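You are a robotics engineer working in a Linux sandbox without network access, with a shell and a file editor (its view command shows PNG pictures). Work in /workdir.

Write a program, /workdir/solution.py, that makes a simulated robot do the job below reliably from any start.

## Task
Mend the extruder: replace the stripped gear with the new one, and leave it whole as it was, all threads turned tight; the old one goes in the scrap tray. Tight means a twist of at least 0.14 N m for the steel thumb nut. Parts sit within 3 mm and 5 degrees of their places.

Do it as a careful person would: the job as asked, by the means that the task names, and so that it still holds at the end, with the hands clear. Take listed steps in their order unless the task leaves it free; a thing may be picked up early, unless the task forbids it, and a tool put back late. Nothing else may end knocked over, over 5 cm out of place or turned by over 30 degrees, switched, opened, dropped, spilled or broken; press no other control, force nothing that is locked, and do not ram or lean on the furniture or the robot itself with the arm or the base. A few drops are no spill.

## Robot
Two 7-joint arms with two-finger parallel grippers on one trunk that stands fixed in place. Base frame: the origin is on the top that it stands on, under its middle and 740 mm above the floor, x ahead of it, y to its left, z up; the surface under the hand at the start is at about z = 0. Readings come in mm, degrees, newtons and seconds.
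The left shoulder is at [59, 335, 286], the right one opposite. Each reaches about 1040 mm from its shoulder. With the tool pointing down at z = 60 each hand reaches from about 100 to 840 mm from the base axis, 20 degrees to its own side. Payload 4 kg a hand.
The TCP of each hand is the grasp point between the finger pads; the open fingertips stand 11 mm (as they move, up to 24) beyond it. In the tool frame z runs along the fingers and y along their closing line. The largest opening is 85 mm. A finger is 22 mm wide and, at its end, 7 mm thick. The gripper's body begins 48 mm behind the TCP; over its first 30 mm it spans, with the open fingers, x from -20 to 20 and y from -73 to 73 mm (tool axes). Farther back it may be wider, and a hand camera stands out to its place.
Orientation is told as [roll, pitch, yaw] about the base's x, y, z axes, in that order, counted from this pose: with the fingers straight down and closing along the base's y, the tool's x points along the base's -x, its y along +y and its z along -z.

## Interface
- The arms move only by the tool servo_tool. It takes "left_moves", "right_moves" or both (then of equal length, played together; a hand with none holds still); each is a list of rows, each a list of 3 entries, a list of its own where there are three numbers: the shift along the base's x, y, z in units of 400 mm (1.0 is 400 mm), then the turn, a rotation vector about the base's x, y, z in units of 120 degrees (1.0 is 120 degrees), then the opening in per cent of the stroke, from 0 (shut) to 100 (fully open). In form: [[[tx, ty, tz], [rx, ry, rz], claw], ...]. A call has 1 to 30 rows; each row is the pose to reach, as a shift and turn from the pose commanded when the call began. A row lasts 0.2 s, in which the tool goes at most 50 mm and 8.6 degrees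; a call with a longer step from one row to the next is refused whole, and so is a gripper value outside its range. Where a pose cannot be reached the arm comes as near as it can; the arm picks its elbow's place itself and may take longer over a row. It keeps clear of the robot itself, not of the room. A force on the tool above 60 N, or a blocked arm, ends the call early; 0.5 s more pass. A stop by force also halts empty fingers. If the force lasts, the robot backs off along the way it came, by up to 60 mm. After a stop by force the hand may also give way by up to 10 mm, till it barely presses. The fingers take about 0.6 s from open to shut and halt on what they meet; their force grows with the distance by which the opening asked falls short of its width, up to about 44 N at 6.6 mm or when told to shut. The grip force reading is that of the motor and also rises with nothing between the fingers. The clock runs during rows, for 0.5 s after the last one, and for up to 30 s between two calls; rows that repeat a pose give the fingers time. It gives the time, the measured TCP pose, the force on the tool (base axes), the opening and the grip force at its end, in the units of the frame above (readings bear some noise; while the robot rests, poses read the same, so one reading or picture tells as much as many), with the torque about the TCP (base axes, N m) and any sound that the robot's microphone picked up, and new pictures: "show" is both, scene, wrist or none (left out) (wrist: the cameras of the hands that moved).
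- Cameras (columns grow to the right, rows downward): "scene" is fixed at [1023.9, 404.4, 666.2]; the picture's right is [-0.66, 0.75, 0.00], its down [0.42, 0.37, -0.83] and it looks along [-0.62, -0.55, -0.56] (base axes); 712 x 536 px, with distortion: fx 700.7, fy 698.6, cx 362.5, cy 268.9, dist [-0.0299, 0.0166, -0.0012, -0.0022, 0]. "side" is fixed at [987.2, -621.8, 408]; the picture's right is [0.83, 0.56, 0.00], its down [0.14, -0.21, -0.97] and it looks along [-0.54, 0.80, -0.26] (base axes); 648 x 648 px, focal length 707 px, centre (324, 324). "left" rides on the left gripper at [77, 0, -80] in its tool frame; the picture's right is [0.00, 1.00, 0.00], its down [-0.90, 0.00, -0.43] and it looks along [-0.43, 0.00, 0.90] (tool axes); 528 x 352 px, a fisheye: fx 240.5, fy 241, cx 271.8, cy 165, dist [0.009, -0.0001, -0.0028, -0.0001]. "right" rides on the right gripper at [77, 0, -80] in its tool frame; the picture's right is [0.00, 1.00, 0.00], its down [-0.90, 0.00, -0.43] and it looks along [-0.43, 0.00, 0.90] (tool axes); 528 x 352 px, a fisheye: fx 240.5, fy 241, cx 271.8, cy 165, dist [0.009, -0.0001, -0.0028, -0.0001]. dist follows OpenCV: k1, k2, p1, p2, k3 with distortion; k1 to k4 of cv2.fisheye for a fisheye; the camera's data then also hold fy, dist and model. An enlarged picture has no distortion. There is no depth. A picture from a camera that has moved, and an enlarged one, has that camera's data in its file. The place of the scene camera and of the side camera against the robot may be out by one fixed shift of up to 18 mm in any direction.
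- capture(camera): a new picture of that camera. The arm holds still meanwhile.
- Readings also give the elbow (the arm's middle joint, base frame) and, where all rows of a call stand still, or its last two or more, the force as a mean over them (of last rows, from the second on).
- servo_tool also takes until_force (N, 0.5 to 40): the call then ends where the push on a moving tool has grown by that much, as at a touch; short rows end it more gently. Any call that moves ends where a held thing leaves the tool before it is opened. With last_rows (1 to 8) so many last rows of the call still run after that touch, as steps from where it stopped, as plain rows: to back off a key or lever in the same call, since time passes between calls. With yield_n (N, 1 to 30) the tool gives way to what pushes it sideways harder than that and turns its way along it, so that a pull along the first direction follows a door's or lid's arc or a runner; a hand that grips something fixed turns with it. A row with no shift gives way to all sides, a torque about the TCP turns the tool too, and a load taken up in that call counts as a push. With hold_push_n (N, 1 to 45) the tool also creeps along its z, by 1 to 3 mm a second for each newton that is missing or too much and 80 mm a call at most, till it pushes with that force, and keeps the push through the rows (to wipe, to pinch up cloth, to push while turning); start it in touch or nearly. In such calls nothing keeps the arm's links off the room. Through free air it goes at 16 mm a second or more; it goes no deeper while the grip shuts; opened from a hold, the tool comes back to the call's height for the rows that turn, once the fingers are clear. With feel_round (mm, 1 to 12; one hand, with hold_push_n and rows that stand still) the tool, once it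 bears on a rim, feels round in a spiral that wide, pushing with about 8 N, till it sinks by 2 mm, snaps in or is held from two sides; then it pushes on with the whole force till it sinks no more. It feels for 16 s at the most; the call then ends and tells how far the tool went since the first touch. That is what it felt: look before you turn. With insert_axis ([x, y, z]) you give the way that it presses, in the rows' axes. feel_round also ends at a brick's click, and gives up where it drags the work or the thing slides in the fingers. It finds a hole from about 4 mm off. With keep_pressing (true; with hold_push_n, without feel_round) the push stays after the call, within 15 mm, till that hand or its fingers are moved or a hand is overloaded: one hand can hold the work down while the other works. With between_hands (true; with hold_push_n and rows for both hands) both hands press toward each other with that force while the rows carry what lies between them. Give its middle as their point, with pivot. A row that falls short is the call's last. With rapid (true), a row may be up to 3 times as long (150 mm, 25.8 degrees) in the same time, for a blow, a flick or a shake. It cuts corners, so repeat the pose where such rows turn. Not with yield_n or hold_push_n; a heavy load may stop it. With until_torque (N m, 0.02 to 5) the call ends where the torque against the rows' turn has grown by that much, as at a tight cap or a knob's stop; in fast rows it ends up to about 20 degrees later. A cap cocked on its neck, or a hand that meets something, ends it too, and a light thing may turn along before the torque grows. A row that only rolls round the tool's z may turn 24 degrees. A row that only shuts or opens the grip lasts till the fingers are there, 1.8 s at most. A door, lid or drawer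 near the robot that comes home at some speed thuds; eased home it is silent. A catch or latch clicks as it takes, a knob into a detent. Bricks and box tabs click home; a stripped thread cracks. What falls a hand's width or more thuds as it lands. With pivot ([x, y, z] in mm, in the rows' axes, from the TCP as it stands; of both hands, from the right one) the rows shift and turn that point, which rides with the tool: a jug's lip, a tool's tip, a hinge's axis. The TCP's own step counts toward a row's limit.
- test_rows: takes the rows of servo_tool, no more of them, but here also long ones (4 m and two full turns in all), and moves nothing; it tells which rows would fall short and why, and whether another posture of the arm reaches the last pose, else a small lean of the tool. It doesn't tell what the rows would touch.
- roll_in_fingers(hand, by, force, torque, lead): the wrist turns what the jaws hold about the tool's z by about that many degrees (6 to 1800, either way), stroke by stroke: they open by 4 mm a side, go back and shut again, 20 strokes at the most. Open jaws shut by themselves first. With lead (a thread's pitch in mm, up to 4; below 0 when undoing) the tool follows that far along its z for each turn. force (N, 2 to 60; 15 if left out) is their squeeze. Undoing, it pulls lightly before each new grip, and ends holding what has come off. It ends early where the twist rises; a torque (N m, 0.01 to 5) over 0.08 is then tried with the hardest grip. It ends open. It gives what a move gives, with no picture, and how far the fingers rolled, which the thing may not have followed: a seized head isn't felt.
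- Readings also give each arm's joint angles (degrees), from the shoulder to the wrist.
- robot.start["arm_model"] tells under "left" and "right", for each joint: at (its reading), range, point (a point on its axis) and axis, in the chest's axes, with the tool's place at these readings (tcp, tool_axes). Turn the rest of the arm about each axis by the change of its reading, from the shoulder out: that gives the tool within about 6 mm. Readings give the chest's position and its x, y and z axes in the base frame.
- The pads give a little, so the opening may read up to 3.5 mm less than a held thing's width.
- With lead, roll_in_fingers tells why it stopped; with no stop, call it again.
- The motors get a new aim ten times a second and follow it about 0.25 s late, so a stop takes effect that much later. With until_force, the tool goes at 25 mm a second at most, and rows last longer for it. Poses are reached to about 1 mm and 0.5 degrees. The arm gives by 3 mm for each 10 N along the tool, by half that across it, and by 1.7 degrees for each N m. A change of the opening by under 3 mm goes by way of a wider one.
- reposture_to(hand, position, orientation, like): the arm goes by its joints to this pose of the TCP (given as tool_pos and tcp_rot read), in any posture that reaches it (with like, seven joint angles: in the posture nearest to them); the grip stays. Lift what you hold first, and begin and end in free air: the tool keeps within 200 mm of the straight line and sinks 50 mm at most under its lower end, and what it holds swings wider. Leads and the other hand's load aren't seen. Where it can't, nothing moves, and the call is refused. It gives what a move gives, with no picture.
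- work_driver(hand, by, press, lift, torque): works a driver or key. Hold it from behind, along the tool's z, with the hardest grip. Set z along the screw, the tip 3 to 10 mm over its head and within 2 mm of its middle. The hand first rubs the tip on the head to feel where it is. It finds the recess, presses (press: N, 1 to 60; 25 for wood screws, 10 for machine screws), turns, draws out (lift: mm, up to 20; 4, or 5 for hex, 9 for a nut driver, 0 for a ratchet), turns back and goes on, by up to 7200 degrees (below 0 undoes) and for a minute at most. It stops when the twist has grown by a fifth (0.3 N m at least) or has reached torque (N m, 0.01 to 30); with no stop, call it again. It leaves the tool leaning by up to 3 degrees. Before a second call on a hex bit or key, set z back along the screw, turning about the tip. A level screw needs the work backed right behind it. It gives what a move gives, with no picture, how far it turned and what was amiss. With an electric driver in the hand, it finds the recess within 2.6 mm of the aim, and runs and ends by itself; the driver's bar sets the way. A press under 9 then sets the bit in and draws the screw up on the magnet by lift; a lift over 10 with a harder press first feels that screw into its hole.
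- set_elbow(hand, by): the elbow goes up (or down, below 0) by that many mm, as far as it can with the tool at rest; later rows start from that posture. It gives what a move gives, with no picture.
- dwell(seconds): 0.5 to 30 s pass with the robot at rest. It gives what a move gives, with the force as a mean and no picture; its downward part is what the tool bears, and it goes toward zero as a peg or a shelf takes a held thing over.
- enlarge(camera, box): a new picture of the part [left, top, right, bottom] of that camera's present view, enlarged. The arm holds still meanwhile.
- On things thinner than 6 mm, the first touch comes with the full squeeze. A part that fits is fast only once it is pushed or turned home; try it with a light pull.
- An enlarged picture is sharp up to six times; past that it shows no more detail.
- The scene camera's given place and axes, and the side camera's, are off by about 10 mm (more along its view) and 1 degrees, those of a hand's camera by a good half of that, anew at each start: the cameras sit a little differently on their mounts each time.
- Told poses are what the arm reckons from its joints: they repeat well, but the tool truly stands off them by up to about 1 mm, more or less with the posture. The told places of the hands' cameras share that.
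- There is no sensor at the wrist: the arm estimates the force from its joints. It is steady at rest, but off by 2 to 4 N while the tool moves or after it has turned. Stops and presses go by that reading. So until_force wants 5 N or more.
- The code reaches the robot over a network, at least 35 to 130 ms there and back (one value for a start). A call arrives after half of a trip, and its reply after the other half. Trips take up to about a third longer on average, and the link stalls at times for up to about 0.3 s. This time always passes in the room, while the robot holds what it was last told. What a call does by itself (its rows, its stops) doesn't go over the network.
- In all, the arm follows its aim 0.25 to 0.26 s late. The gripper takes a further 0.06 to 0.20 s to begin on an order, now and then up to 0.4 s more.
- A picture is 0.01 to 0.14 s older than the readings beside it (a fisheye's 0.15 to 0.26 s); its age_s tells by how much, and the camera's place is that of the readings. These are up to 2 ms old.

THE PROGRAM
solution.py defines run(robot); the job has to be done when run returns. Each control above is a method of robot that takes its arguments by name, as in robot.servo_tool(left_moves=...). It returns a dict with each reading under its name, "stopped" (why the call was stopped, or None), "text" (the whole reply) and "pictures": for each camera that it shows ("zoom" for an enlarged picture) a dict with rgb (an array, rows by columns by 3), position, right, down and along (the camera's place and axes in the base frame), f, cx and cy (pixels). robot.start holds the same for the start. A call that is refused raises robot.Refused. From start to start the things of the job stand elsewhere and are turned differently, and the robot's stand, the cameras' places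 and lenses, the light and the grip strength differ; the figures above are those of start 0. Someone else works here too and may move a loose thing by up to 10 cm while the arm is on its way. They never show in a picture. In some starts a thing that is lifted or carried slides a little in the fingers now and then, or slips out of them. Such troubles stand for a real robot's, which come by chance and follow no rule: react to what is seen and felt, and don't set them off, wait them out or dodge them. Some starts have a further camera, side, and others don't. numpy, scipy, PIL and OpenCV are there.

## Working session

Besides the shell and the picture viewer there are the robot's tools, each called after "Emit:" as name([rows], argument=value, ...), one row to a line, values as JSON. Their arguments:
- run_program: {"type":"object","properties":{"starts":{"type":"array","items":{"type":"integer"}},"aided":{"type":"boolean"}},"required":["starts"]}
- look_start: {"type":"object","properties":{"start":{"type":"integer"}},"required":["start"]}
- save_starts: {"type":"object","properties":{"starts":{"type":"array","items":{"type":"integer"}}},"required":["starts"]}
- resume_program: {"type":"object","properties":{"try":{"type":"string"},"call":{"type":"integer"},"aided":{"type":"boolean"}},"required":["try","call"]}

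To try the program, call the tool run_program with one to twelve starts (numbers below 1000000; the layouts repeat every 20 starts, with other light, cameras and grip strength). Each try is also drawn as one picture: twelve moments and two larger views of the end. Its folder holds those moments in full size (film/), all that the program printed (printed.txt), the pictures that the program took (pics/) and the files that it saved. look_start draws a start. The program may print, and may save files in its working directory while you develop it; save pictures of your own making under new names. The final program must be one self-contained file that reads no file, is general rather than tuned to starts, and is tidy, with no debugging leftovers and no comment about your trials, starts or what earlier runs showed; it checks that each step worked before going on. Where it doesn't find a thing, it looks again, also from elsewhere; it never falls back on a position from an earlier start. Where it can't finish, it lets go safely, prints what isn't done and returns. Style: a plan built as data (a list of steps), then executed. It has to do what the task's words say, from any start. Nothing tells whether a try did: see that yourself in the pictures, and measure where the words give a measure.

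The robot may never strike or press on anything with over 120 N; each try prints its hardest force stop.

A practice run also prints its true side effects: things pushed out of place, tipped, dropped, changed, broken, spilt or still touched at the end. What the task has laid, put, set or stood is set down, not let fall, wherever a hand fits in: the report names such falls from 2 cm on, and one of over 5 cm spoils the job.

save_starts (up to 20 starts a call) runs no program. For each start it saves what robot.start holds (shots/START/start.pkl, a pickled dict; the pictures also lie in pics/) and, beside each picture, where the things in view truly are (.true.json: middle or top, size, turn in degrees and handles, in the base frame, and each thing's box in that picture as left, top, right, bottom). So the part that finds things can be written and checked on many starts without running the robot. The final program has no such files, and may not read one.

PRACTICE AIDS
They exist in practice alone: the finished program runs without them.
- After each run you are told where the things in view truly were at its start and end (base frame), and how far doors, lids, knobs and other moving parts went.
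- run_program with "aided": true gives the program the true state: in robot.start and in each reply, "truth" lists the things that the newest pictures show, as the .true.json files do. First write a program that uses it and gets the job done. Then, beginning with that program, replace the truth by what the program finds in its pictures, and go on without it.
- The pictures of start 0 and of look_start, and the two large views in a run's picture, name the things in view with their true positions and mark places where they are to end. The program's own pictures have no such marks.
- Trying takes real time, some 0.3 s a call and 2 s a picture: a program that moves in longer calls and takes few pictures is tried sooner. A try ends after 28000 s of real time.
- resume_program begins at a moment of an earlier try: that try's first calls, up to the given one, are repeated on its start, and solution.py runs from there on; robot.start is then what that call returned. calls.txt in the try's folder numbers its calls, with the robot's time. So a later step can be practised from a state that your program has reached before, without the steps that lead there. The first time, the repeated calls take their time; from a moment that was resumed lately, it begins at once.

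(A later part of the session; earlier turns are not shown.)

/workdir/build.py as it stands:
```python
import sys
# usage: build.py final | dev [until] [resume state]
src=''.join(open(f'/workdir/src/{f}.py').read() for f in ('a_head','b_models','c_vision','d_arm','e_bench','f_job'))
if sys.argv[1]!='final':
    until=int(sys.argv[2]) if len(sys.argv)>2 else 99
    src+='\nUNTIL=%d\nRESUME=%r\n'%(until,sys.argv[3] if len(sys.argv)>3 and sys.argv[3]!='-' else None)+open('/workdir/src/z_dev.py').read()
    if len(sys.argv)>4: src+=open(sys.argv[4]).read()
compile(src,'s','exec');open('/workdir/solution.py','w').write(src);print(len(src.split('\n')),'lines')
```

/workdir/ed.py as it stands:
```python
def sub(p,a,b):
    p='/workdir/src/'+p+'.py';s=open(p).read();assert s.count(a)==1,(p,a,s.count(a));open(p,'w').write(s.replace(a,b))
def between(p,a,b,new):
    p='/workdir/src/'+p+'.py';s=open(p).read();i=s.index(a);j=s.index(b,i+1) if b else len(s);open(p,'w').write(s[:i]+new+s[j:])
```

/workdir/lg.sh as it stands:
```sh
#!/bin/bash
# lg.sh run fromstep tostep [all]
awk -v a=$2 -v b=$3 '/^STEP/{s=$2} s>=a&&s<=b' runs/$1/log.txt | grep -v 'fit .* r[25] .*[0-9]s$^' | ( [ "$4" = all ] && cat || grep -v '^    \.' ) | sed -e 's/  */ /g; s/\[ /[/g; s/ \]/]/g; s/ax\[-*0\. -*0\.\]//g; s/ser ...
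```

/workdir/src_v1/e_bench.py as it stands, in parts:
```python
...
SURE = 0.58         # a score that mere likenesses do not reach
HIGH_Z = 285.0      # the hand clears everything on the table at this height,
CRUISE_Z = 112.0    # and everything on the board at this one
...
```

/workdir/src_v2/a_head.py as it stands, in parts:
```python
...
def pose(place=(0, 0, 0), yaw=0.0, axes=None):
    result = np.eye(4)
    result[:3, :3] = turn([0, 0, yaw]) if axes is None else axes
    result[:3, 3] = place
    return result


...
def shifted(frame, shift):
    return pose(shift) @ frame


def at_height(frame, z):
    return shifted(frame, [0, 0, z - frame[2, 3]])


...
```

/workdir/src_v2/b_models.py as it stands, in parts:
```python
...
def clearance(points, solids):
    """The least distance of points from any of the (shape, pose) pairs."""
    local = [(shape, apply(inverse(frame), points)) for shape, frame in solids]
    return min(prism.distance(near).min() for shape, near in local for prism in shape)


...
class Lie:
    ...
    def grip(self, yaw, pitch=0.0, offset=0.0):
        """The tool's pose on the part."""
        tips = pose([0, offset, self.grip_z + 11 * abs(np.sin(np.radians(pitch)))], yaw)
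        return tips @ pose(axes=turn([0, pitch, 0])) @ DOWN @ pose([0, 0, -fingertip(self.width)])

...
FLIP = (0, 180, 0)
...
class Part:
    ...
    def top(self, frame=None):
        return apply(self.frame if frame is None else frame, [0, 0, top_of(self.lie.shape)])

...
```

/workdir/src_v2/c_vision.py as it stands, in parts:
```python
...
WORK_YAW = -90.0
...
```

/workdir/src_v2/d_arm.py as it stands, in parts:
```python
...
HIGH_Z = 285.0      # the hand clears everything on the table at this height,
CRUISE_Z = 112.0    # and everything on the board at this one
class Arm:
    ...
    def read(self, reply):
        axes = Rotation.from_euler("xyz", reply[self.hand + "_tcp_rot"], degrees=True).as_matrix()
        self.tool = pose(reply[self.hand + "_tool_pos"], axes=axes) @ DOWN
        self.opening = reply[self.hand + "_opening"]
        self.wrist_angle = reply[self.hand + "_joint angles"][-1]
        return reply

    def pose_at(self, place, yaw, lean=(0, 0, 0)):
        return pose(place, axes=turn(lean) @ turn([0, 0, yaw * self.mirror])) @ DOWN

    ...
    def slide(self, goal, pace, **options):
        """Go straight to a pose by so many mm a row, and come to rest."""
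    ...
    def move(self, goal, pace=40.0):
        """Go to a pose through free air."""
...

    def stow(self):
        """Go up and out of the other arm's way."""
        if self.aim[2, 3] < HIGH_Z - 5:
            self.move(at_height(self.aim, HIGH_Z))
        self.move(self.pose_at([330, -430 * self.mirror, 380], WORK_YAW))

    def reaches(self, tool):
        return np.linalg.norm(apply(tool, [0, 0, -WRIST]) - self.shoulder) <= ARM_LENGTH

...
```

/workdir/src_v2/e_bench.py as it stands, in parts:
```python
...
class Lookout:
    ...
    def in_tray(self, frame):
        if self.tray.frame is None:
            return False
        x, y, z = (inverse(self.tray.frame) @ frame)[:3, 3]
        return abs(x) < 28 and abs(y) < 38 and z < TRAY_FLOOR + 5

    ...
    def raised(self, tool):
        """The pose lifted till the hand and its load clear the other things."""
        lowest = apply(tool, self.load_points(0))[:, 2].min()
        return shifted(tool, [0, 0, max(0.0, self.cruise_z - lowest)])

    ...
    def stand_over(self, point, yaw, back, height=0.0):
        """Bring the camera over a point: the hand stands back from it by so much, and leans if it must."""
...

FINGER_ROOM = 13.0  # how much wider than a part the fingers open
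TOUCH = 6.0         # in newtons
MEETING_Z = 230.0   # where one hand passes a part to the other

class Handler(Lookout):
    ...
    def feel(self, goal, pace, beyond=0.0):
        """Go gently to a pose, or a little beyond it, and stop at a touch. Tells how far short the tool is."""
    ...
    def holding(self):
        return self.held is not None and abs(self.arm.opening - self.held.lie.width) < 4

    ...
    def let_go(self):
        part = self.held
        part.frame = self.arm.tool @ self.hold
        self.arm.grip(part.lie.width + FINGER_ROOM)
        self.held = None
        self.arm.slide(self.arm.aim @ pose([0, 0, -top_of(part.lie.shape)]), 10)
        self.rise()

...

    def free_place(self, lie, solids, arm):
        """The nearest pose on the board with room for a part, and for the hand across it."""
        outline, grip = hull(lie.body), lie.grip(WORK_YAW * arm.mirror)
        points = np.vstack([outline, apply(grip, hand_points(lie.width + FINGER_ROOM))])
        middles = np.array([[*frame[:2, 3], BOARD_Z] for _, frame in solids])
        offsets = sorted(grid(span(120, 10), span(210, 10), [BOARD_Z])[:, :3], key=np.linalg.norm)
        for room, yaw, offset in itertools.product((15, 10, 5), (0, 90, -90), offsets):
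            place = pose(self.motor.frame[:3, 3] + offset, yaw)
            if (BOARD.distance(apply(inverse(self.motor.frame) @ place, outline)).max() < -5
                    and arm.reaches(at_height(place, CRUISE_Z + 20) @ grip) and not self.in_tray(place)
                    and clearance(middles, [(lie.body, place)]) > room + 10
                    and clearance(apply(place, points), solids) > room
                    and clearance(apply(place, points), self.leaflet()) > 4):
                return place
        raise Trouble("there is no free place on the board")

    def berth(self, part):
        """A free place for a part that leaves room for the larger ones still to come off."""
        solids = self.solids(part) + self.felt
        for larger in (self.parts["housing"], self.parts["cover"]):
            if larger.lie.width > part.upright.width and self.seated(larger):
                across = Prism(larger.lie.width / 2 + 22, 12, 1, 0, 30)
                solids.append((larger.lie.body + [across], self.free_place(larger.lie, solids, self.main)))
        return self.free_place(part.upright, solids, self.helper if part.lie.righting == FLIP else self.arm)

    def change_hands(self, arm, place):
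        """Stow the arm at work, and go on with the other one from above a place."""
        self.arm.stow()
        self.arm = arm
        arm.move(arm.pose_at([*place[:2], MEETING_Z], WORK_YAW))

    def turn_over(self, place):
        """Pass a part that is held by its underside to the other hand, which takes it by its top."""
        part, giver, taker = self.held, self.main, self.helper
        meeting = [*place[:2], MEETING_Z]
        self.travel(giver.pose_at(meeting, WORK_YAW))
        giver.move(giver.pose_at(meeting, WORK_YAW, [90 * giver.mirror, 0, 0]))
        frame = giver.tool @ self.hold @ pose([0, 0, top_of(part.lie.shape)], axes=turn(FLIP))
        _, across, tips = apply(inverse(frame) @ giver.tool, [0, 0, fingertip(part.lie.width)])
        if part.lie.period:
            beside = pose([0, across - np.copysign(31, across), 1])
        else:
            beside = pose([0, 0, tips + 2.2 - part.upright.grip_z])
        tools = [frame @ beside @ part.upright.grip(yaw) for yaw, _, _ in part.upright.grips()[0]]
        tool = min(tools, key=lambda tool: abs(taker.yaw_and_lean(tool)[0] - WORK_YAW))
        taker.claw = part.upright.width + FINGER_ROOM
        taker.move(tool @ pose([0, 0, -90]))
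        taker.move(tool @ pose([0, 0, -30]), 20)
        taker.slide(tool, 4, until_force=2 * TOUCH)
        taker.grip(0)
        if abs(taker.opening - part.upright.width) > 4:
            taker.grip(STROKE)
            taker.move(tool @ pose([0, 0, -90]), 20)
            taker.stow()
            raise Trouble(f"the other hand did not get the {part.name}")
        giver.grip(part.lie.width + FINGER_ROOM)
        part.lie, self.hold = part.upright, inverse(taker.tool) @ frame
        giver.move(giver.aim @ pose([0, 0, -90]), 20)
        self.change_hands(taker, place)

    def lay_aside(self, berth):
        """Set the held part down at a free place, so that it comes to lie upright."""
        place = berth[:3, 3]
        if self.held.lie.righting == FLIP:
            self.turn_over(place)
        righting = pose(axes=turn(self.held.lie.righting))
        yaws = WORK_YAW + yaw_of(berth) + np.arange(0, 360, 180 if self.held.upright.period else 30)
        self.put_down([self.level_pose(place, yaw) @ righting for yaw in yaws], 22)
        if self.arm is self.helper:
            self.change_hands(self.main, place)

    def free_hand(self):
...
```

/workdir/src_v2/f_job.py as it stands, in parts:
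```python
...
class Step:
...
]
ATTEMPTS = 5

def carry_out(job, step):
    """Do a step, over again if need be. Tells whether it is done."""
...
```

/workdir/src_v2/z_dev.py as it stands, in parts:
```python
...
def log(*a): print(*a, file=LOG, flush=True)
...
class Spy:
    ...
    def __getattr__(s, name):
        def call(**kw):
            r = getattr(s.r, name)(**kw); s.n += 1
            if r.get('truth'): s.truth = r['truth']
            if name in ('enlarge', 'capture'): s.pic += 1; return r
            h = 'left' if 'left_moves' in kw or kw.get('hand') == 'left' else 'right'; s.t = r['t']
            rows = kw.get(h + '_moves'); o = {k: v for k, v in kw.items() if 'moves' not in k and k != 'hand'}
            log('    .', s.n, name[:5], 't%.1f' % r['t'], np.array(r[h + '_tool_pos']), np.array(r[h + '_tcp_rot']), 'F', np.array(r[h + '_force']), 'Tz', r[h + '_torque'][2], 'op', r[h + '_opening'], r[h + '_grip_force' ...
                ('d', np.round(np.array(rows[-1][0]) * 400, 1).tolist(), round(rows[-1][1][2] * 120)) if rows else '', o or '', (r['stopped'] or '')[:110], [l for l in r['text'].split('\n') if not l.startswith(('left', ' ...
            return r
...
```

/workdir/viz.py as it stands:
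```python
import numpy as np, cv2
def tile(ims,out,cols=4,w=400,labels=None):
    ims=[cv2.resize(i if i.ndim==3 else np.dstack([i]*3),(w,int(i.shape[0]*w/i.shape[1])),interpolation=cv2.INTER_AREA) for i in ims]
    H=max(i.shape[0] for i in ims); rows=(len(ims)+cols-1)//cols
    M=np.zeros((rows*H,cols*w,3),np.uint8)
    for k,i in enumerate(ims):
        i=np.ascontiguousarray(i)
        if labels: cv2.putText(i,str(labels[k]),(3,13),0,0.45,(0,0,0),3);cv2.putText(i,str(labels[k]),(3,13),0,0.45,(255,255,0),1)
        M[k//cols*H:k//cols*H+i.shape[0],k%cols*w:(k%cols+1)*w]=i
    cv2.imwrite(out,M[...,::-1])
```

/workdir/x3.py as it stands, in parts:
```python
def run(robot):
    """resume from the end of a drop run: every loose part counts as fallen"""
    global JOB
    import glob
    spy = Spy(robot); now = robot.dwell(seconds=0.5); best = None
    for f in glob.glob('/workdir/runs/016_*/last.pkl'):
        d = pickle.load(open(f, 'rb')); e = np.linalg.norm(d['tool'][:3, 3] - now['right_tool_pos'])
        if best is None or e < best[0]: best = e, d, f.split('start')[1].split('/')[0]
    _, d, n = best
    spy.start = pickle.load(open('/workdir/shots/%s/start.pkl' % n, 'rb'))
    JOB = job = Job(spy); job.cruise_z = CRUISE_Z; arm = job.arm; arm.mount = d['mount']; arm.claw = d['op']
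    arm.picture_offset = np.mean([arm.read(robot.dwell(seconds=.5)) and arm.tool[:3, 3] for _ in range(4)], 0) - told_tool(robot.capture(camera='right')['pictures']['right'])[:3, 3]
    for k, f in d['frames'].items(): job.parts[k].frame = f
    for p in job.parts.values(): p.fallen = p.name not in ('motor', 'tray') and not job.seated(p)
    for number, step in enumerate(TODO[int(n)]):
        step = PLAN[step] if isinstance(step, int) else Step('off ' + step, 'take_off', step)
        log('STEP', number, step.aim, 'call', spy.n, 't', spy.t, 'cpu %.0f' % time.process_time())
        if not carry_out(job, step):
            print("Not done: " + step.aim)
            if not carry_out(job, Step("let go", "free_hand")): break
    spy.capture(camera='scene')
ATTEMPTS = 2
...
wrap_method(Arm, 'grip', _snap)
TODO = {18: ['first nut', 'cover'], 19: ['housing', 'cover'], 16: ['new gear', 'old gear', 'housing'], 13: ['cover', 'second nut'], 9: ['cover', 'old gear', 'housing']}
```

```bash
cd /workdir && W=190 ./lg.sh 019_start18 0 0 all | grep -v "r6\|r2 " | head -24; ls runs/019_start18 runs/019_start18/film
```

```text
 . 1 dwell t511.5 [637.1 -14. 174.1] [0. 0. -0.2] F [1.6 -2. 2.1] Tz 0.29 op 26.7 0.0 j7 129.0 {'seconds': 0.5} 
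 . 2 dwell t512.6 [637.1 -14. 174.1] [0. 0. -0.2] F [1.5 -2. 2.4] Tz 0.29 op 26.7 0.1 j7 129.0 {'seconds': 0.5} 
STEP 0 off first nut call 2 t 512.6 cpu 1
 . 3 t519.1 [637.4 -14.2 174.9] [-0.1 -0.2 -90.1] F [0.9 -1.3 0.] Tz 0.12 op 26.7 0.0 j7 56.8 ('d', [-0.0, -0.0, 0.0], -90) 
 . 4 t521.2 [571.8 -191.2 209.1] [0. -0.3 -89.7] F [1.3 0.2 -0.6] Tz 0.11 op 26.7 0.1 j7 67.8 ('d', [-65.1, -177.0, 34.9], 0) 
 fit 6 first nut r10 [572.51 -156.42 2.57] y-0.1  s0.63 L0 0.1s
 . 7 t524.4 [572.4 -210.5 134.2] [0. 0.2 -90.] F [1.2 -1.4 -0.1] Tz 0.12 op 26.7 0.0 j7 68.5 ('d', [0.6, -20.0, -74.8], 0) 
 fit 8 first nut r10 [572.32 -156.07 8.68] y1.9  s0.67 L1 0.2s
 MEASURE first nut True L1 [572.32 -156.02 9.] y-13.1  [([572.0, -156.0, 16.0], -163.0, 180, [9.0, 22.0]), ([600.0, -199.0, 16.0], 150.0, 180, [9.0, 22.0])]
 . 9 t526.5 [572.6 -156. 134.7] [-0.1 0.1 -88.2] F [1.5 0. -0.1] Tz 0.12 op 24.0 0.1 j7 64.6 ('d', [-0.2, 54.8, 0.0], 2) 
 . 10 t528.5 [572.1 -155.7 52.1] [-0.2 0.1 -88.2] F [0.4 -0.5 0.2] Tz 0.1 op 24.0 0.0 j7 63.0 ('d', [-0.1, -0.0, -82.3], 0) 
 fit 11 first nut r3 [572.53 -156.27 9.] y-13.1  s0.70 L1 0.1s
 . 12 t530.4 [572.4 -156.2 42.2] [-0.2 0.1 -88.2] F [0.6 -0.2 0.4] Tz 0.09 op 24.0 0.1 j7 62.8 ('d', [0.3, -0.4, -9.8], 0) {'uf': 6.0} 
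 FEEL short -0.09
 . 13 t531.4 [572.6 -156.2 42.5] [-0.1 0.1 -88.2] F [1.2 -0.3 0.6] Tz 0.1 op 11.1 39.1 j7 62.8 ('d', [0.0, 0.0, 0.0], 0) 
 PICK first nut False [-0.34 0.1 -33.27] y77.0 ax[-0.1 -0.1] [([572.0, -156.0, 16.0], -161.0, 180, [9.0, 22.0]), ([600.0, -199.0, 16.0], 150.0, 180, [9.0, 22.0])]
 . 15 t533.7 [572.5 -156.7 145.3] [-0.1 0.1 -88.2] F [1.1 0.1 -0.4] Tz -0.06 op 11.1 38.4 j7 64.5 ('d', [0.0, 0.0, 103.0], 0) 
 . 16 t536.0 [655.9 22.9 226.] [0.2 0. -89.8] F [0.3 -0.6 -0.9] Tz 0.0 op 11.1 39.0 j7 59.5 ('d', [87.8, 186.2, 84.7], -2) 
!! off first nut: a move was cut short (out of reach)
 . 17 t537.1 [656.5 23.6 227.4] [0.4 0.2 -89.8] F [0.6 0.3 -1.2] Tz 0.0 op 11.1 39.3 j7 59.5 ('d', [4.4, 6.8, 4.0], 0) 
!! off first nut: a move was cut short (out of reach)
!! Not done: off first nut
 . 18 t538.0 [656.6 24.8 227.] [0.5 0.2 -89.8] F [0.6 0. -0.6] Tz 0.01 op 11.1 39.7 j7 59.4 ('d', [3.8, 6.1, 2.6], 0) 
!! let go: a move was cut short (out of reach)
runs/019_start18:
calls.txt
film
film.png
log.txt
pics
printed.txt
solution.py
views.pkl

runs/019_start18/film:
00_0s.png
01_24s.png
02_48s.png
03_76s.png
04_100s.png
05_136s.png
06_182s.png
07_229s.png
08_304s.png
09_377s.png
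10_467s.png
11_539s.png
```

```bash
cd /workdir && cat > /tmp/e.py <<'EOF'
from ed import *
between('e_bench','    def change_hands','        frame = giver.tool @ self.hold','''    def stand_by(self):
        self.stand_over(self.motor.top(), WORK_YAW, 0, MEETING_HEIGHT)

    def change_hands(self, arm):
        """Stow the arm at work, and go on with the other one."""
        if arm is not self.arm:
            idle, self.arm = self.arm, arm
            idle.move(idle.aim @ pose([0, 0, -50]), 20)
            idle.stow()
            self.stand_by()

    def turn_over(self):
        """Pass a part that is held by its underside to the other hand, which takes it by its top."""
        part, giver, taker = self.held, self.main, self.helper
        self.stand_by()
        giver.move(giver.pose_at(self.motor.top() + [0, 0, MEETING_HEIGHT], WORK_YAW, [90 * giver.mirror, 0, 0]))
''')
sub('e_bench','''        giver.move(giver.aim @ pose([0, 0, -90]), 20)
        self.change_hands(taker, place)''','''        giver.slide(giver.aim @ pose([0, 0, -90]), 20)
        self.change_hands(taker)''')
sub('e_bench','''            idle.move(idle.aim @ pose([0, 0, -50]), 20)
''','')
sub('e_bench','self.turn_over(place)','self.turn_over()')
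sub('e_bench','''        if self.arm is self.helper:
            self.change_hands(self.main, place)''','''        self.change_hands(self.main)''')
sub('e_bench','''        if self.arm is self.helper:
            self.change_hands(self.main, self.motor.top())
''','''        self.change_hands(self.main)

    def abandon(self):
        """The last resort: lower what is held till it touches, wherever that is, and let go."""
        if self.holding():
            self.feel(shifted(self.raised(at_height(self.arm.aim, 0)), [0, 0, -self.cruise_z]), 4)
            self.let_go()
''')
sub('e_bench','MEETING_Z = 230.0   # where one hand passes a part to the other','MEETING_HEIGHT = 110.0      # over the extruder, where one hand passes a part to the other')
sub('e_bench','FINGER_ROOM = 13.0  #','FINGER_ROOM = 13.0          #')
sub('e_bench','TOUCH = 6.0         #','TOUCH = 6.0                 #')
sub('e_bench','def free_place(self, lie, solids, arm):','def free_place(self, lie, solids, arms):')
sub('e_bench','lie.grip(WORK_YAW * arm.mirror)','lie.grip(WORK_YAW * self.main.mirror)')
sub('e_bench','''                    and arm.reaches(at_height(place, CRUISE_Z + 20) @ grip) and not self.in_tray(place)
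                    and clearance(middles''','''                    and all(arm.reaches(at_height(place, CRUISE_Z + 20) @ grip) for arm in arms)
                    and not self.in_tray(place) and clearance(middles''')
sub('e_bench','solids, self.main)))','solids, [self.main])))')
sub('e_bench','self.helper if part.lie.righting == FLIP else self.arm)','[self.main] + [self.helper] * (part.lie.righting == FLIP))')
between('d_arm','    def stow','    def reaches','''    def stow(self):
        """Go up and out of the other arm's way."""
        if self.aim[2, 3] < HIGH_Z - 5:
            self.slide(at_height(self.aim, HIGH_Z), 40)
            self.aim = self.tool
        self.move(self.pose_at([330, -430 * self.mirror, 380], WORK_YAW))

''')
sub('f_job','''            carry_out(job, Step("let go", "free_hand"))
''','''            any(carry_out(job, way) for way in WAYS_OUT)
''')
sub('f_job','ATTEMPTS = 5','WAYS_OUT = [Step("set down what is held", "free_hand"), Step("let go", "abandon")]\nATTEMPTS = 5')
sub('z_dev','carry_out(job, Step("let go", "free_hand"))','any(carry_out(job, way) for way in WAYS_OUT)')
EOF
PYTHONPATH=. python /tmp/e.py; python build.py dev 99 - x3.py
```

```text
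1540 lines
```

Emit:
resume_program(try="016_start18", call=284, aided=true)

```text
start 18: the program ran to its end; ended at 634 s after 82 calls; force stops 0; side effects: extruder cover is still touched; extruder gear worn was dropped, not set down; picture: runs/020_start18/film.png
truly, at the start (base frame, mm): new gear middle [689.0, -32.0, 18.0], turned -1.0 degrees; gear housing middle [590.0, -51.0, 66.0], turned 90.0 degrees; housing cover middle [590.0, -50.0, 81.0], turned 90.0 degrees; steel thumb nut middle [604.0, -89.0, 92.0], turned 90.0 degrees; steel thumb nut middle [576.0, -11.0, 92.0], turned 90.0 degrees; scrap tray top [569.0, 86.0, 13.0], turned 8.0 degrees; extruder motor middle [590.0, -50.0, 53.0], turned 90.0 degrees; extruder leaflet middle [296.0, -58.0, 133.0], turned 82.0 degrees; extruder project board middle [590.0, -50.0, 25.0], turned 90.0 degrees; yellow patch plug middle [488.0, -428.0, 14.0], turned 90.0 degrees; yellow patch lead middle [355.0, -428.0, 12.0]; scrap tray middle [569.0, 86.0, 20.0], turned 8.0 degrees; yellow patch plug middle [222.0, -428.0, 14.0], turned 90.0 degrees; patch lead board middle [355.0, -528.0, 5.0], turned 90.0 degrees
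truly, at the end (base frame, mm): new gear middle [602.0, -14.0, 64.0], turned 11.0 degrees; gear housing middle [651.0, -101.0, 20.0], turned 89.0 degrees; housing cover middle [590.0, -51.0, 187.0], turned -90.0 degrees; steel thumb nut middle [480.0, -2.0, 16.0], turned 164.0 degrees; steel thumb nut middle [600.0, -199.0, 16.0], turned 150.0 degrees; stripped gear middle [539.0, -24.0, 20.0], turned 103.0 degrees; scrap tray top [569.0, 86.0, 13.0], turned 8.0 degrees; extruder motor middle [591.0, -50.0, 53.0], turned 90.0 degrees; extruder project board middle [590.0, -50.0, 25.0], turned 90.0 degrees; scrap tray middle [569.0, 86.0, 20.0], turned 8.0 degrees; extruder leaflet middle [296.0, -58.0, 133.0], turned 82.0 degrees; yellow patch lead middle [355.0, -428.0, 12.0]; yellow patch plug middle [222.0, -428.0, 14.0], turned 90.0 degrees; patch lead board middle [355.0, -528.0, 5.0], turned 90.0 degrees; yellow patch plug middle [488.0, -428.0, 14.0], turned 90.0 degrees
off cover: a move was cut short (out of reach)
off cover: a move was cut short (out of reach)
Not done: off cover
let go: a move was cut short (out of reach)
let go: a move was cut short (out of reach)
```

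```bash
cd /workdir && W=170 ./lg.sh 020_start18 0 1 all | grep -v "r6\|r2 \| fit " | sed -n '14,72p' | sed 's/Tz [-0-9.]* //'; ls runs/020_start18/*.png; python - <<'EOF'
import viz,cv2,glob
fs=sorted(glob.glob('runs/020_start18/hand*.png'))
cv2.imwrite('pics/a.png',cv2.resize(cv2.vconcat([cv2.imread(f) for f in fs[:2]]),None,fx=.8,fy=.8))
EOF
```

```text
 . 15 t534.3 [572.5 -155.7 145.8] [0. 0. -88.5] F [1.2 -0.7 -0.1] op 11.1 39.1 j7 64.2 ('d', [0.0, 0.0, 103.5], 0) 
 . 16 t536.2 [590.1 -50.5 202.9] [-0.1 0. -89.9] F [0.2 -0.7 -1.2] op 11.1 39.1 j7 56.0 ('d', [17.8, 105.5, 57.2], -2) 
 . 17 t539.4 [590.4 -50.6 203.4] [-138.5 90. 131.6] F [-1.3 -2.3 1.2] op 11.1 38.7 j7 124.4 ('d', [0.1, 0.1, 0.0], 0) 
 . 18 t541.4 [330.2 430.3 380.] [-0.2 -0.1 90.3] F [-1.4 3.4 -0.9] op 35.7 0.0 j7 106.0 ('d', [-0.0, -0.0, 0.0], 90) 
 . 19 t544.8 [590. 89.8 203.2] [-124.7 90. -34.4] F [-1.4 0.9 -3.3] op 35.7 0.0 j7 150.7 ('d', [260.5, -340.3, -176.5], 0) 
 . 20 t546.6 [590.7 29.6 203.6] [-143.9 90. -53.8] F [-0.1 2.9 -3.9] op 35.7 0.0 j7 150.3 ('d', [0.2, -60.0, 0.0], 0) 
 . 21 t549.2 [590.4 -0.3 203.2] [-145.8 90. -55.7] F [-0.9 -2. 1.9] op 35.7 0.2 j7 150.1 ('d', [-0.1, -30.0, -0.1], 0) {'uf': 12.0} 
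 . 22 t550.4 [590.3 -0.3 203.2] [-135.4 90. -45.3] F [-1.7 -1.7 1.5] op 21.3 38.4 j7 150.2 ('d', [0.0, 0.0, 0.0], 0) 
 . 23 t551.9 [590.5 -50.6 203.3] [-114.2 90. 155.9] F [-1.1 -1.8 1.] op 24.9 0.0 j7 124.3 ('d', [0.0, 0.0, 0.0], 0) 
 . 24 t554.1 [590.9 -140.5 203.3] [-108.8 90. 161.3] F [-1.3 -1.8 1.8] op 24.9 0.2 j7 121.5 ('d', [0.1, -90.0, 0.0], 0) 
 . 25 t555.7 [590.6 -140. 284.6] [-106.7 90. 163.4] F [-2.7 -3. 1.3] op 24.9 0.0 j7 116.2 ('d', [0.0, 0.0, 81.8], 0) 
 . 26 t559.0 [329.8 -429.8 380.4] [0. -0.2 -90.1] F [1.1 0.1 -0.2] op 24.9 0.1 j7 116.7 ('d', [-260.6, -290.0, 95.4], 0) 
 . 27 t562.2 [590. -50.4 203.1] [0. 0.1 90.2] F [-0.1 -0.5 2.6] op 21.3 39.3 j7 69.0 ('d', [-0.2, -50.0, -0.3], 0) 
 . 28 t564.0 [480.2 -0.3 141.5] [0. 0.1 90.1] F [-1.4 0. 2.4] op 21.3 38.9 j7 78.1 ('d', [-110.1, 50.2, -61.5], 0) 
 . 29 t565.9 [480.2 0.5 60.4] [0. 0.1 90.2] F [-0.4 1.3 1.4] op 21.3 39.2 j7 82.1 ('d', [-0.0, 0.1, -81.0], 0) 
 . 30 t568.4 [479.9 -0.7 39.] [0. 0.1 89.7] F [-2. 0.6 3.] op 21.3 38.9 j7 83.8 ('d', [-0.0, -0.3, -26.0], 0) {'uf': 6.0} stopped in row 10 (left hand): the force
 FEEL short 0.47
 . 31 t569.6 [479.9 -0.7 38.9] [0. 0.1 89.7] F [-1.2 -0.4 2.6] op 35.1 0.0 j7 83.8 ('d', [0.0, 0.0, 0.0], 0) 
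 . 32 t571.0 [480.3 -0.2 52.3] [0. 0.1 89.7] F [1.1 -1.9 2.5] op 35.1 0.0 j7 83.1 ('d', [0.0, 0.0, 13.0], 0) 
 . 33 t572.8 [479.8 0.1 134.3] [0. 0.1 89.7] F [-0.7 -1.1 1.] op 35.1 0.1 j7 79.5 ('d', [0.0, 0.0, 82.2], 0) 
 . 34 t574.6 [480.2 -0.9 284.6] [0. 0.1 89.7] F [-0.9 -0.2 0.3] op 35.1 0.0 j7 72.9 ('d', [0.0, 0.0, 150.7], 0) 
 . 35 t578.1 [329.8 430.6 380.3] [0. 0.1 89.7] F [-0.4 -1.6 2.1] op 35.1 0.0 j7 91.1 ('d', [-150.2, 430.9, 95.4], 0) 
 . 36 t581.7 [590.2 -50. 203.2] [0. -0.1 -90.1] F [-1. 0.7 0.6] op 24.9 0.1 j7 42.3 ('d', [260.4, 379.6, -177.2], 0) 
 . 37 t583.4 [480.2 -36.4 208.9] [0. -0.1 -90.1] F [0.3 -0.5 -0.4] op 24.9 0.2 j7 30.3 ('d', [-110.2, 14.3, 5.9], 0) 
 . 40 t586.4 [480.4 -56. 134.1] [0. -0.1 -90.1] F [0.6 -0.9 0.1] op 24.9 0.0 j7 28.3 ('d', [0.5, -20.1, -74.8], 0) 
 MEASURE first nut True L0 [480.42 -1.4 9.] y0.1  [([480.0, -2.0, 16.0], 164.0, 0, [9.0, 22.0]), ([600.0, -199.0, 16.0], 150.0, 180, [9.0, 22.0])]
STEP 1 off cover call 41 t 586.4 cpu 6
 . 42 t588.5 [517.7 -125.8 209.1] [0. -0.1 -90.1] F [-0.2 -0.1 0.2] op 24.9 0.0 j7 40.3 ('d', [37.5, -69.9, 74.8], 0) 
 . 45 t592.4 [518. -145.8 134.1] [0. -0.1 -90.1] F [-0.5 0.4 1.1] op 24.9 0.0 j7 38.6 ('d', [0.3, -20.2, -74.8], 0) 
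 MEASURE cover True L1 [518.1 -91.12 9.] y17.5  [([518.0, -91.0, 14.0], 108.0, 180, [9.0, 18.0])]
 . 47 t595.9 [532.5 -138.1 136.9] [0.1 24.1 -72.6] F [0.3 -1.7 -0.1] op 54.9 0.1 j7 70.2 ('d', [14.7, 8.5, 2.8], 17) 
 . 48 t597.9 [533.5 -137.7 47.9] [0.1 24.1 -72.1] F [-0.6 -0.6 0.8] op 54.9 0.1 j7 70.0 ('d', [0.1, 0.2, -88.9], 0) 
 . 50 t600.0 [531. -132.1 35.9] [0. 24.1 -72.6] F [0.2 -0.1 0.2] op 54.9 0.1 j7 69.0 ('d', [-1.9, 5.0, -12.2], 0) {'uf': 6.0} 
 FEEL short -0.02
 . 51 t601.5 [531. -132.2 36.] [0. 24.1 -72.6] F [0.3 -0.1 0.3] op 42.0 39.1 j7 69.0 ('d', [0.0, 0.0, 0.0], 0) 
 PICK cover False [-28.25 -0.09 -42.42] y90.1 ax[-23.4 0.] [([518.0, -91.0, 14.0], 108.0, 180, [9.0, 18.0])]
 . 53 t603.7 [530.7 -132.8 139.6] [0. 24.1 -72.6] F [0.2 -0.2 -1.1] op 42.0 38.2 j7 69.6 ('d', [0.0, 0.0, 103.6], 0) 
 . 54 t605.5 [590.9 -50.1 202.9] [-0.1 0. -89.7] F [-0.1 1.1 -1.7] op 42.0 38.5 j7 42.6 ('d', [59.3, 82.4, 63.5], -17) 
 . 55 t608.7 [590.1 -50.3 202.5] [112.7 90. 22.7] F [-1.1 -2.1 -0.4] op 42.0 38.2 j7 90.3 ('d', [-0.2, -0.1, 0.0], 0) 
 . 56 t612.6 [590. 88.1 184.7] [-180. 65.9 -90.] F [0.1 -2.9 0.5] op 55.2 0.0 j7 122.9 ('d', [260.0, -342.4, -195.4], 0) 
 . 57 t614.4 [590.4 33.2 209.5] [-179.9 66. -89.9] F [-0.5 -1.9 -2.2] op 55.2 0.0 j7 124.6 ('d', [0.0, -54.9, 24.5], 0) 
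 . 58 t617.0 [589.8 5.4 221.1] [-180. 66. -89.9] F [1.4 0.2 3.5] op 55.2 0.1 j7 125.0 ('d', [-0.2, -27.4, 12.2], 0) {'uf': 12.0} 
 . 59 t618.5 [589.7 5.5 221.] [-180. 66. -89.9] F [0.4 0.2 2.6] op 42.0 38.6 j7 125.0 ('d', [0.0, 0.0, 0.0], 0) 
 . 60 t619.8 [590.1 -50.3 202.5] [71.2 90. -18.9] F [-1. -3.6 -0.3] op 54.9 0.1 j7 90.3 ('d', [0.0, 0.0, 0.0], 0) 
 . 61 t622.1 [590. -140.6 202.8] [68. 90. -22.1] F [-0.4 -1.7 0.] op 54.9 0.0 j7 91.1 ('d', [0.0, -90.0, 0.0], 0) 
 . 62 t623.7 [590. -140.3 285.2] [65.5 90. -24.5] F [-1.1 -2.7 -1.] op 54.9 0.1 j7 85.3 ('d', [0.0, 0.0, 82.2], 0) 
 . 63 t626.9 [329.9 -429.8 380.4] [0. 0.1 -90.1] F [1.3 0. -0.9] op 54.9 0.0 j7 70.8 ('d', [-260.0, -289.7, 94.8], 0) 
 . 64 t631.2 [589.6 -40.2 206.5] [0.2 21.4 90.1] F [1.2 1.1 4.8] op 42.0 38.4 j7 29.9 ('d', [0.3, -56.0, -18.5], 0) 
!! off cover: a move was cut short (out of reach)
 . 65 t632.2 [589.6 -40. 205.7] [0.2 21.4 90.1] F [1.5 1.6 4.3] op 42.0 38.5 j7 29.6 ('d', [-79.6, -86.6, -69.3], 0) 
!! off cover: a move was cut short (out of reach)
!! Not done: off cover
 . 66 t633.2 [589.6 -40.1 205.7] [0.2 21.4 90.1] F [2. 1.6 4.6] op 42.0 38.8 j7 29.6 ('d', [-79.6, -86.8, -68.5], 0) 
!! let go: a move was cut short (out of reach)
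 . 67 t634.1 [589.6 -40.1 205.7] [0.2 21.4 90.1] F [1.8 1.2 4.6] op 42.0 38.7 j7 29.6 ('d', [-79.6, -86.7, -68.5], 0) 
!! let go: a move was cut short (out of reach)
runs/020_start18/film.png
runs/020_start18/hand22.png
runs/020_start18/hand23.png
runs/020_start18/hand59.png
runs/020_start18/hand60.png
```

View /workdir/pics/a.png

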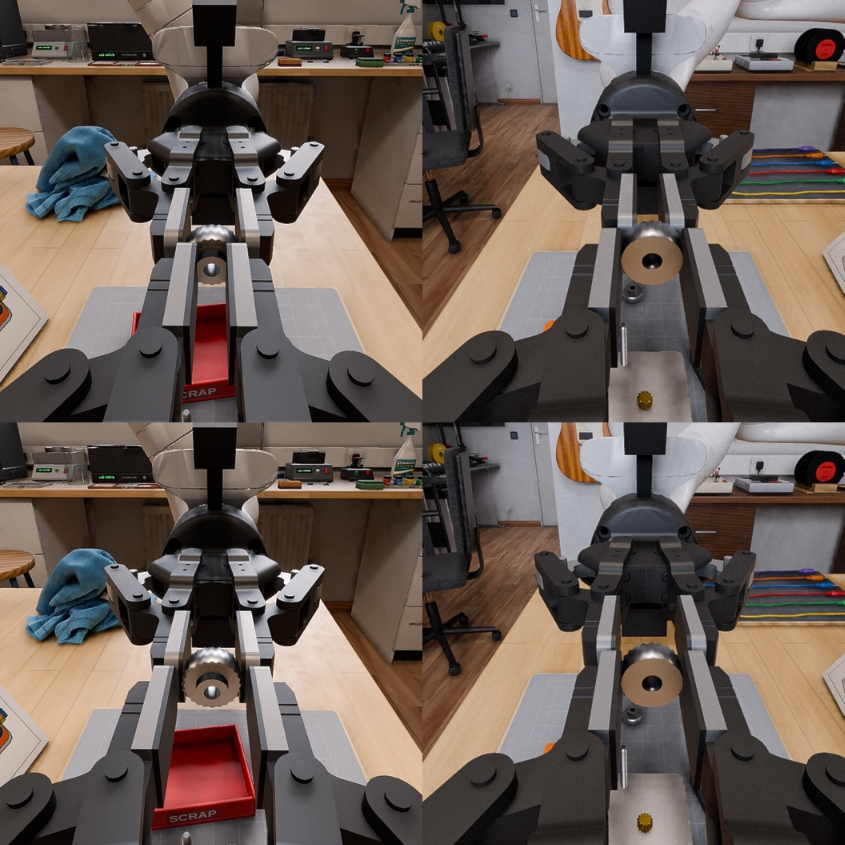

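```bash
cd /workdir && cat > /tmp/e.py <<'EOF'
from ed import *
between('d_arm','    def stow','    def reaches','''    def stow(self):
        """Go up and out of the other arm's way, and take up the usual posture there."""
        place = [330, -430 * self.mirror, 380]
        for goal in (at_height(self.aim, max(self.aim[2, 3], HIGH_Z)), self.pose_at(place, WORK_YAW)):
            self.slide(goal, 40)
            self.aim = self.tool
        self.read(self.robot.reposture_to(hand=self.hand, position=place, orientation=[0, 0, WORK_YAW * self.mirror],
                                          like=USUAL_POSTURE))
        self.aim = self.tool

''')
sub('d_arm','HIGH_Z = 285.0 ','USUAL_POSTURE = [0, 15, 0, 90, 0, 75, 90]\nHIGH_Z = 285.0 ')
sub('e_bench','''        self.change_hands(taker)''','''        self.arm = taker
        giver.stow()
        taker.stow()
        self.stand_by()''')
between('e_bench','    def change_hands','    def turn_over','''    def dismiss_helper(self):
        if self.arm is self.helper:
            self.helper.stow()
            self.arm = self.main
            self.stand_by()

''')
s=open('src/e_bench.py').read().replace('self.change_hands(self.main)','self.dismiss_helper()');open('src/e_bench.py','w').write(s)
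sub('z_dev',"'j7', r[h + '_joint angles'][6],","'j', np.round(r[h + '_joint angles']).astype(int),")
EOF
PYTHONPATH=. python /tmp/e.py; sed -i "s/18: \['first nut', 'cover'\]/18: ['cover', 'old gear', 'new gear']/" x3.py; python build.py dev 99 - x3.py
cat > mv.sh <<'EOF'
#!/bin/bash
# compact moves: mv.sh run from to  (call numbers)
awk -v a=$2 -v b=$3 '/^    \./{n=$2} n>=a&&n<=b' runs/$1/log.txt | grep -v ' fit ' | sed -e 's/  */ /g; s/\[ /[/g; s/ \]/]/g; s/servo //; s/ t[0-9.]* / /; s/Tz [-0-9.]* //; s/ax\[-*0\. -*0\.\]//g; s/(.d., .*[0-9]) //; s/until_force/uf/; s/stopped in row.*force/STOP/' | ( [ "$F" ] && cat || sed 's/F \[[^]]*\] //' ) | ( [ "$J" ] && cat || sed 's/ j \[[^]]*\]//' ) | cut -c1-${W:-170}
EOF
chmod +x mv.sh
```

```text
1546 lines
```

Emit:
resume_program(try="016_start18", call=284, aided=true)

```text
start 18: the program ran to its end; ended at 691 s after 105 calls; force stops 0; side effects: extruder gear worn was dropped, not set down; picture: runs/021_start18/film.png
truly, at the start (base frame, mm): new gear middle [689.0, -32.0, 18.0], turned -1.0 degrees; gear housing middle [590.0, -51.0, 66.0], turned 90.0 degrees; housing cover middle [590.0, -50.0, 81.0], turned 90.0 degrees; steel thumb nut middle [604.0, -89.0, 92.0], turned 90.0 degrees; steel thumb nut middle [576.0, -11.0, 92.0], turned 90.0 degrees; scrap tray top [569.0, 86.0, 13.0], turned 8.0 degrees; extruder motor middle [590.0, -50.0, 53.0], turned 90.0 degrees; extruder leaflet middle [296.0, -58.0, 133.0], turned 82.0 degrees; extruder project board middle [590.0, -50.0, 25.0], turned 90.0 degrees; yellow patch plug middle [488.0, -428.0, 14.0], turned 90.0 degrees; yellow patch lead middle [355.0, -428.0, 12.0]; scrap tray middle [569.0, 86.0, 20.0], turned 8.0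 degrees; yellow patch plug middle [222.0, -428.0, 14.0], turned 90.0 degrees; patch lead board middle [355.0, -528.0, 5.0], turned 90.0 degrees
truly, at the end (base frame, mm): new gear middle [521.0, -129.0, 18.0], turned -67.0 degrees; gear housing middle [651.0, -101.0, 20.0], turned 89.0 degrees; housing cover middle [484.0, 124.0, 14.0], turned -141.0 degrees; steel thumb nut middle [572.0, -156.0, 16.0], turned -163.0 degrees; steel thumb nut middle [600.0, -199.0, 16.0], turned 150.0 degrees; stripped gear middle [490.0, -50.0, 18.0], turned -158.0 degrees; scrap tray top [569.0, 86.0, 13.0], turned 8.0 degrees; extruder motor middle [591.0, -50.0, 53.0], turned 90.0 degrees; extruder project board middle [590.0, -50.0, 25.0], turned 90.0 degrees; extruder leaflet middle [296.0, -58.0, 133.0], turned 82.0 degrees; yellow patch plug middle [488.0, -428.0, 14.0], turned 90.0 degrees; scrap tray middle [569.0, 86.0, 20.0], turned 8.0 degrees; yellow patch lead middle [355.0, -428.0, 12.0]; blue t-shirt middle [373.0, 423.0, 34.0], its own corners (two of the hem, then the upper outer ends) [[374.0, 492.0, 2.0], [373.0, 436.0, 1.0], [280.0, 395.0, 1.0], [455.0, 482.0, 5.0]], the middle of its top edge [368.0, 332.0, 2.0], 21% lying open; patch lead board middle [355.0, -528.0, 5.0], turned 90.0 degrees; yellow patch plug middle [222.0, -428.0, 14.0], turned 90.0 degrees
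off cover: a move was cut short (stopped in row 14 (left hand): the held thing left the tool; the commanded pose is now the measured one)
```

Emit:
resume_program(try="016_start16", call=301, aided=true)

```text
start 16: the program ran to its end; ended at 825 s after 154 calls; force stops 0; side effects: extruder gear worn was dropped, not set down; picture: runs/022_start16/film.png
truly, at the start (base frame, mm): new gear middle [540.0, -25.0, 18.0], turned 93.0 degrees; gear housing middle [540.0, -151.0, 66.0], turned 90.0 degrees; housing cover middle [540.0, -150.0, 81.0], turned 90.0 degrees; steel thumb nut middle [554.0, -189.0, 92.0], turned 90.0 degrees; steel thumb nut middle [526.0, -111.0, 92.0], turned 90.0 degrees; scrap tray top [435.0, -146.0, 13.0], turned -76.0 degrees; extruder leaflet middle [266.0, -169.0, 133.0], turned 92.0 degrees; extruder motor middle [540.0, -150.0, 53.0], turned 90.0 degrees; scrap tray middle [435.0, -146.0, 20.0], turned -76.0 degrees; extruder project board middle [540.0, -150.0, 25.0], turned 90.0 degrees; yellow patch plug middle [438.0, -528.0, 14.0], turned 90.0 degrees; yellow patch lead middle [305.0, -528.0, 12.0]; blue t-shirt middle [323.0, 323.0, 34.0], its own corners (two of the hem, then the upper outer ends) [[323.0, 392.0, 2.0], [323.0, 336.0, 1.0], [230.0, 295.0, 1.0], [405.0, 382.0, 5.0]], the middle of its top edge [318.0, 232.0, 2.0], 21% lying open
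truly, at the end (base frame, mm): new gear middle [558.0, -40.0, 18.0], turned -47.0 degrees; gear housing middle [631.0, -72.0, 20.0], turned 90.0 degrees; housing cover middle [492.0, -193.0, 30.0], turned 94.0 degrees; steel thumb nut middle [560.0, -221.0, 16.0], turned 135.0 degrees; steel thumb nut middle [368.0, 10.0, 7.0], turned 73.0 degrees; stripped gear middle [476.0, -59.0, 20.0], turned -45.0 degrees; scrap tray top [435.0, -146.0, 13.0], turned -76.0 degrees; extruder motor middle [540.0, -150.0, 53.0], turned 90.0 degrees; extruder project board middle [540.0, -150.0, 25.0], turned 90.0 degrees; scrap tray middle [435.0, -146.0, 20.0], turned -76.0 degrees; blue t-shirt middle [323.0, 323.0, 34.0], its own corners (two of the hem, then the upper outer ends) [[323.0, 392.0, 2.0], [323.0, 336.0, 1.0], [230.0, 295.0, 1.0], [405.0, 382.0, 5.0]], the middle of its top edge [318.0, 232.0, 2.0], 21% lying open; extruder leaflet middle [266.0, -169.0, 133.0], turned 92.0 degrees
off old gear: there was no room to take the old gear
off old gear: there was no room to take the old gear
Not done: off old gear
off housing: it found no way there; nothing moved
```

```bash
cd /workdir && J=1 ./mv.sh 021_start18 17 37; grep MEAS runs/021_start18/log.txt | sed 's/  */ /g' | cut -c1-150; echo; grep -n "MEAS\|!!\|PICK\|FEEL" runs/022_start16/log.txt | sed 's/  */ /g' | cut -c1-150;  grep -B5 "no way" runs/022_start16/log.txt | sed 's/  */ /g' | cut -c1-170
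```

```text
 . 17 [589.7 -50.5 203.] [-54.9 89.9 -144.9] op 42.0 38.6 j [-35 85 -65 86 -32 47 124] 
 . 18 [329.9 430.6 379.8] [-0.2 -0.2 90.4] op 55.2 0.1 j [19 -6 36 98 4 87 106] 
 . 19 [589.3 87.9 184.9] [179.6 65.8 -90.3] op 55.2 0.0 j [-15 83 -19 77 -81 100 156] 
 . 20 [589.8 32.8 209.7] [179.7 65.8 -90.2] op 55.2 0.0 j [-11 81 -22 80 -85 95 157] 
 . 21 [589.2 5.5 221.7] [179.7 65.8 -90.2] op 55.2 0.1 j [-9 80 -24 80 -87 92 157] {'uf': 12.0} 
 . 22 [589.2 5.6 221.6] [179.7 65.8 -90.2] op 42.0 38.6 j [-9 80 -24 80 -87 92 157] 
 . 23 [589.7 -50.4 203.] [-45.5 89.8 -135.5] op 55.5 0.1 j [-35 85 -65 86 -32 47 124] 
 . 24 [589.9 -140.4 202.9] [-40.3 89.8 -130.3] op 55.5 0.1 j [-43 84 -63 83 -28 58 121] 
 . 25 [589.9 -140.3 284.9] [-43.5 89.8 -133.5] op 55.5 0.1 j [-44 76 -66 84 -31 58 115] 
 . 26 [329.5 -429.3 380.6] [-0.2 0.2 -89.9] op 55.5 0.0 j [-83 -4 -56 95 -4 88 117] 
 . 27 repos [329.6 -429.5 380.3] [0.2 -0.1 -89.9] op 55.5 0.1 j [-8 -4 11 97 1 87 110] {'position': [330, -430, 380], 'orientation': [0, 0, -90.0], 'like': [0, 15, 0, 90,
 . 28 [589.3 5.6 285.1] [179.6 65.8 -90.3] op 42.0 38.5 j [-10 72 -25 85 -89 91 154] 
 . 29 [330.2 429.7 380.5] [-0.2 -0.2 90.2] op 42.0 38.8 j [-20 -4 0 97 0 87 110] 
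 . 30 repos [330. 430. 380.1] [-0.1 -0.2 90.2] op 42.0 38.7 j [-2 -4 17 97 1 87 109] {'position': [330, 430, 380], 'orientation': [0, 0, 90.0], 'like': [0, 15, 0, 90, 0, 
 . 31 [547.2 24.9 231.2] [0.6 0.3 89.5] op 0.0 28.7 j [31 40 -1 63 0 78 58] stopped in row 14 (left hand): the held thing left the tool; the commanded pose is now the mea
!! off cover: a move was cut short (stopped in row 14 (left hand): the held thing left the tool; the commanded pose is now the measured one)
 . 32 [548.2 28.2 286.5] [0.4 0.2 89.8] op 0.0 29.2 j [31 38 -2 55 1 87 58] 
 . 33 [329.2 430. 379.9] [-0.1 -0.1 90.2] op 0.0 28.7 j [-5 -4 14 97 1 87 109] 
 . 34 repos [329.4 429.8 379.8] [-0.1 -0.1 90.2] op 0.0 29.2 j [-5 -4 14 97 1 87 109] {'position': [330, 430, 380], 'orientation': [0, 0, 90.0], 'like': [0, 15, 0, 90, 0,
 . 35 [590. -50.1 202.6] [0.2 -0.1 -89.9] op 55.5 0.1 j [25 44 -5 60 4 76 60] 
 . 36 [547.4 -13.5 209.3] [-0.1 0.1 -89.9] op 55.5 0.0 j [30 42 -6 64 4 75 55] 
 MEASURE cover True L1 [518.27 -90.8 9. ] y17.6 ax[0. 0.] [([518.0, -91.0, 14.0], 108.0, 180, [9.0, 18.0])]
 MEASURE cover True L0 [484.43 124.21 9. ] y129.3 ax[0. 0.] [([484.0, 124.0, 14.0], -141.0, 0, [9.0, 18.0])]
 MEASURE old gear True L0 [540.32 -23.88 11.42] y4.7 ax[-7.3 0.3] [([539.0, -24.0, 20.0], 103.0, 7, [8.0, 32.0])]
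 MEASURE old gear True L0 [490.99 -49.5 9. ] y86.5 ax[0. 0.] [([490.0, -50.0, 18.0], -158.0, 0, [9.0, 28.0])]
 MEASURE new gear False L0 [602. -14. 9.] y-0.0 ax[0. 0.] [([602.0, -14.0, 64.0], 11.0, 0, [55.0, 74.0])]
 MEASURE new gear True L0 [602.22 -13.9 55. ] y2.6 ax[0. 0.] [([602.0, -14.0, 64.0], 11.0, 0, [55.0, 74.0])]
 MEASURE new gear True L0 [ 520.81 -129.22 9. ] y-75.4 ax[0. 0.] [([521.0, -129.0, 18.0], -67.0, 0, [9.0, 28.0])]

33: MEASURE new gear True L0 [537.77 -40.12 14.14] y1.3 ax[14.1 -0.7] [([539.0, -40.0, 22.0], 73.0, 14, [8.0, 36.0])]
39: FEEL short 0.32
42: PICK new gear False [ -3.22 0.27 -33.98] y30.0 ax[15.9 -0.1] [([539.0, -40.0, 22.0], 73.0, 14, [8.0, 36.0])]
48: FEEL short -0.26
55: MEASURE new gear True L0 [558.58 -40.86 9. ] y-126.3 ax[0. 0.] [([558.0, -40.0, 18.0], -47.0, 0, [9.0, 28.0])]
186: MEASURE old gear True L1 [514. -35.87 9. ] y-105.0 ax[0. 0.] [([508.0, -36.0, 20.0], -68.0, 126, [-5.0, 44.0])]
192: FEEL short 0.04
195: PICK old gear False [ 5.29 0.09 -30.08] y93.9 ax[-33.7 0.1] [([508.0, -36.0, 20.0], -69.0, 126, [-5.0, 44.0])]
201: FEEL short 0.44
266: MEASURE old gear True L1 [493.25 -59.47 9. ] y-24.8 ax[0. 0.] [([490.0, -64.0, 20.0], -16.0, 126, [-2.0, 42.0])]
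271: FEEL short 0.12
273:!! off old gear: there was no room to take the old gear
336: MEASURE old gear True L1 [485.77 -55.93 9. ] y-14.3 ax[0. 0.] [([484.0, -61.0, 20.0], -27.0, 126, [-2.0, 42.0])]
341: FEEL short 0.10
343:!! off old gear: there was no room to take the old gear
344:!! Not done: off old gear
375: MEASURE housing True L1 [ 633.3 -116.62 9. ] y15.2 ax[0. 0.] [([633.0, -117.0, 20.0], 105.0, 180, [9.0, 31.0])]
380: FEEL short 0.05
383: PICK housing False [ 3.06 0.18 -29.36] y90.2 ax[-23.1 0.1] [([634.0, -117.0, 20.0], 105.0, 180, [9.0, 31.0])]
399:!! off housing: it found no way there; nothing moved
404: FEEL short 0.71
440: MEASURE housing True L0 [631.9 -71.66 9. ] y0.1 ax[0. 0.] [([631.0, -72.0, 20.0], 90.0, 0, [9.0, 31.0])]
 . 122 servo t766.8 [ 541.1 -240.8 285.2] [106.4 89.9 16.5] F [ 0.9 -1.9 1.4] Tz 0.0 op 65.3 0.0 j [-58 81 -75 88 -17 64 106] ('d', [0.0, 0.0, 82.2], 0) 
 . 123 servo t770.1 [ 330. -430.4 379.3] [ 0. 0. -90.] F [0.2 1.2 0. ] Tz -0.04 op 65.3 0.1 j [-111 13 -104 95 12 88 96] ('d', [-211.1, -189.2, 94.8], 0) 
 . 124 repos t776.2 [ 330.2 -429.4 380.3] [ -0.2 -0.3 -90.1] F [-0.3 -0.9 0.5] Tz -0.24 op 65.3 0.0 j [ -4 -4 15 97 1 87 109] {'position': [330, -430, 380], 'orientation'
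 . 125 servo t777.6 [ 541. -105.2 285.1] [-179.3 66.4 -89.4] F [-2.1 -0.4 0.3] Tz 0.42 op 52.0 42.8 j [-19 112 -95 90 -22 28 130] ('d', [0.0, 0.0, 59.3], 0) 
 . 126 servo t781.7 [330.2 430. 380.5] [ 0. 0.1 90.3] F [-2.6 -1.9 -0.2] Tz -0.21 op 52.0 42.2 j [-114 10 -105 95 10 88 98] ('d', [-211.0, 535.2, 94.9], 0) 
!! off housing: it found no way there; nothing moved
```

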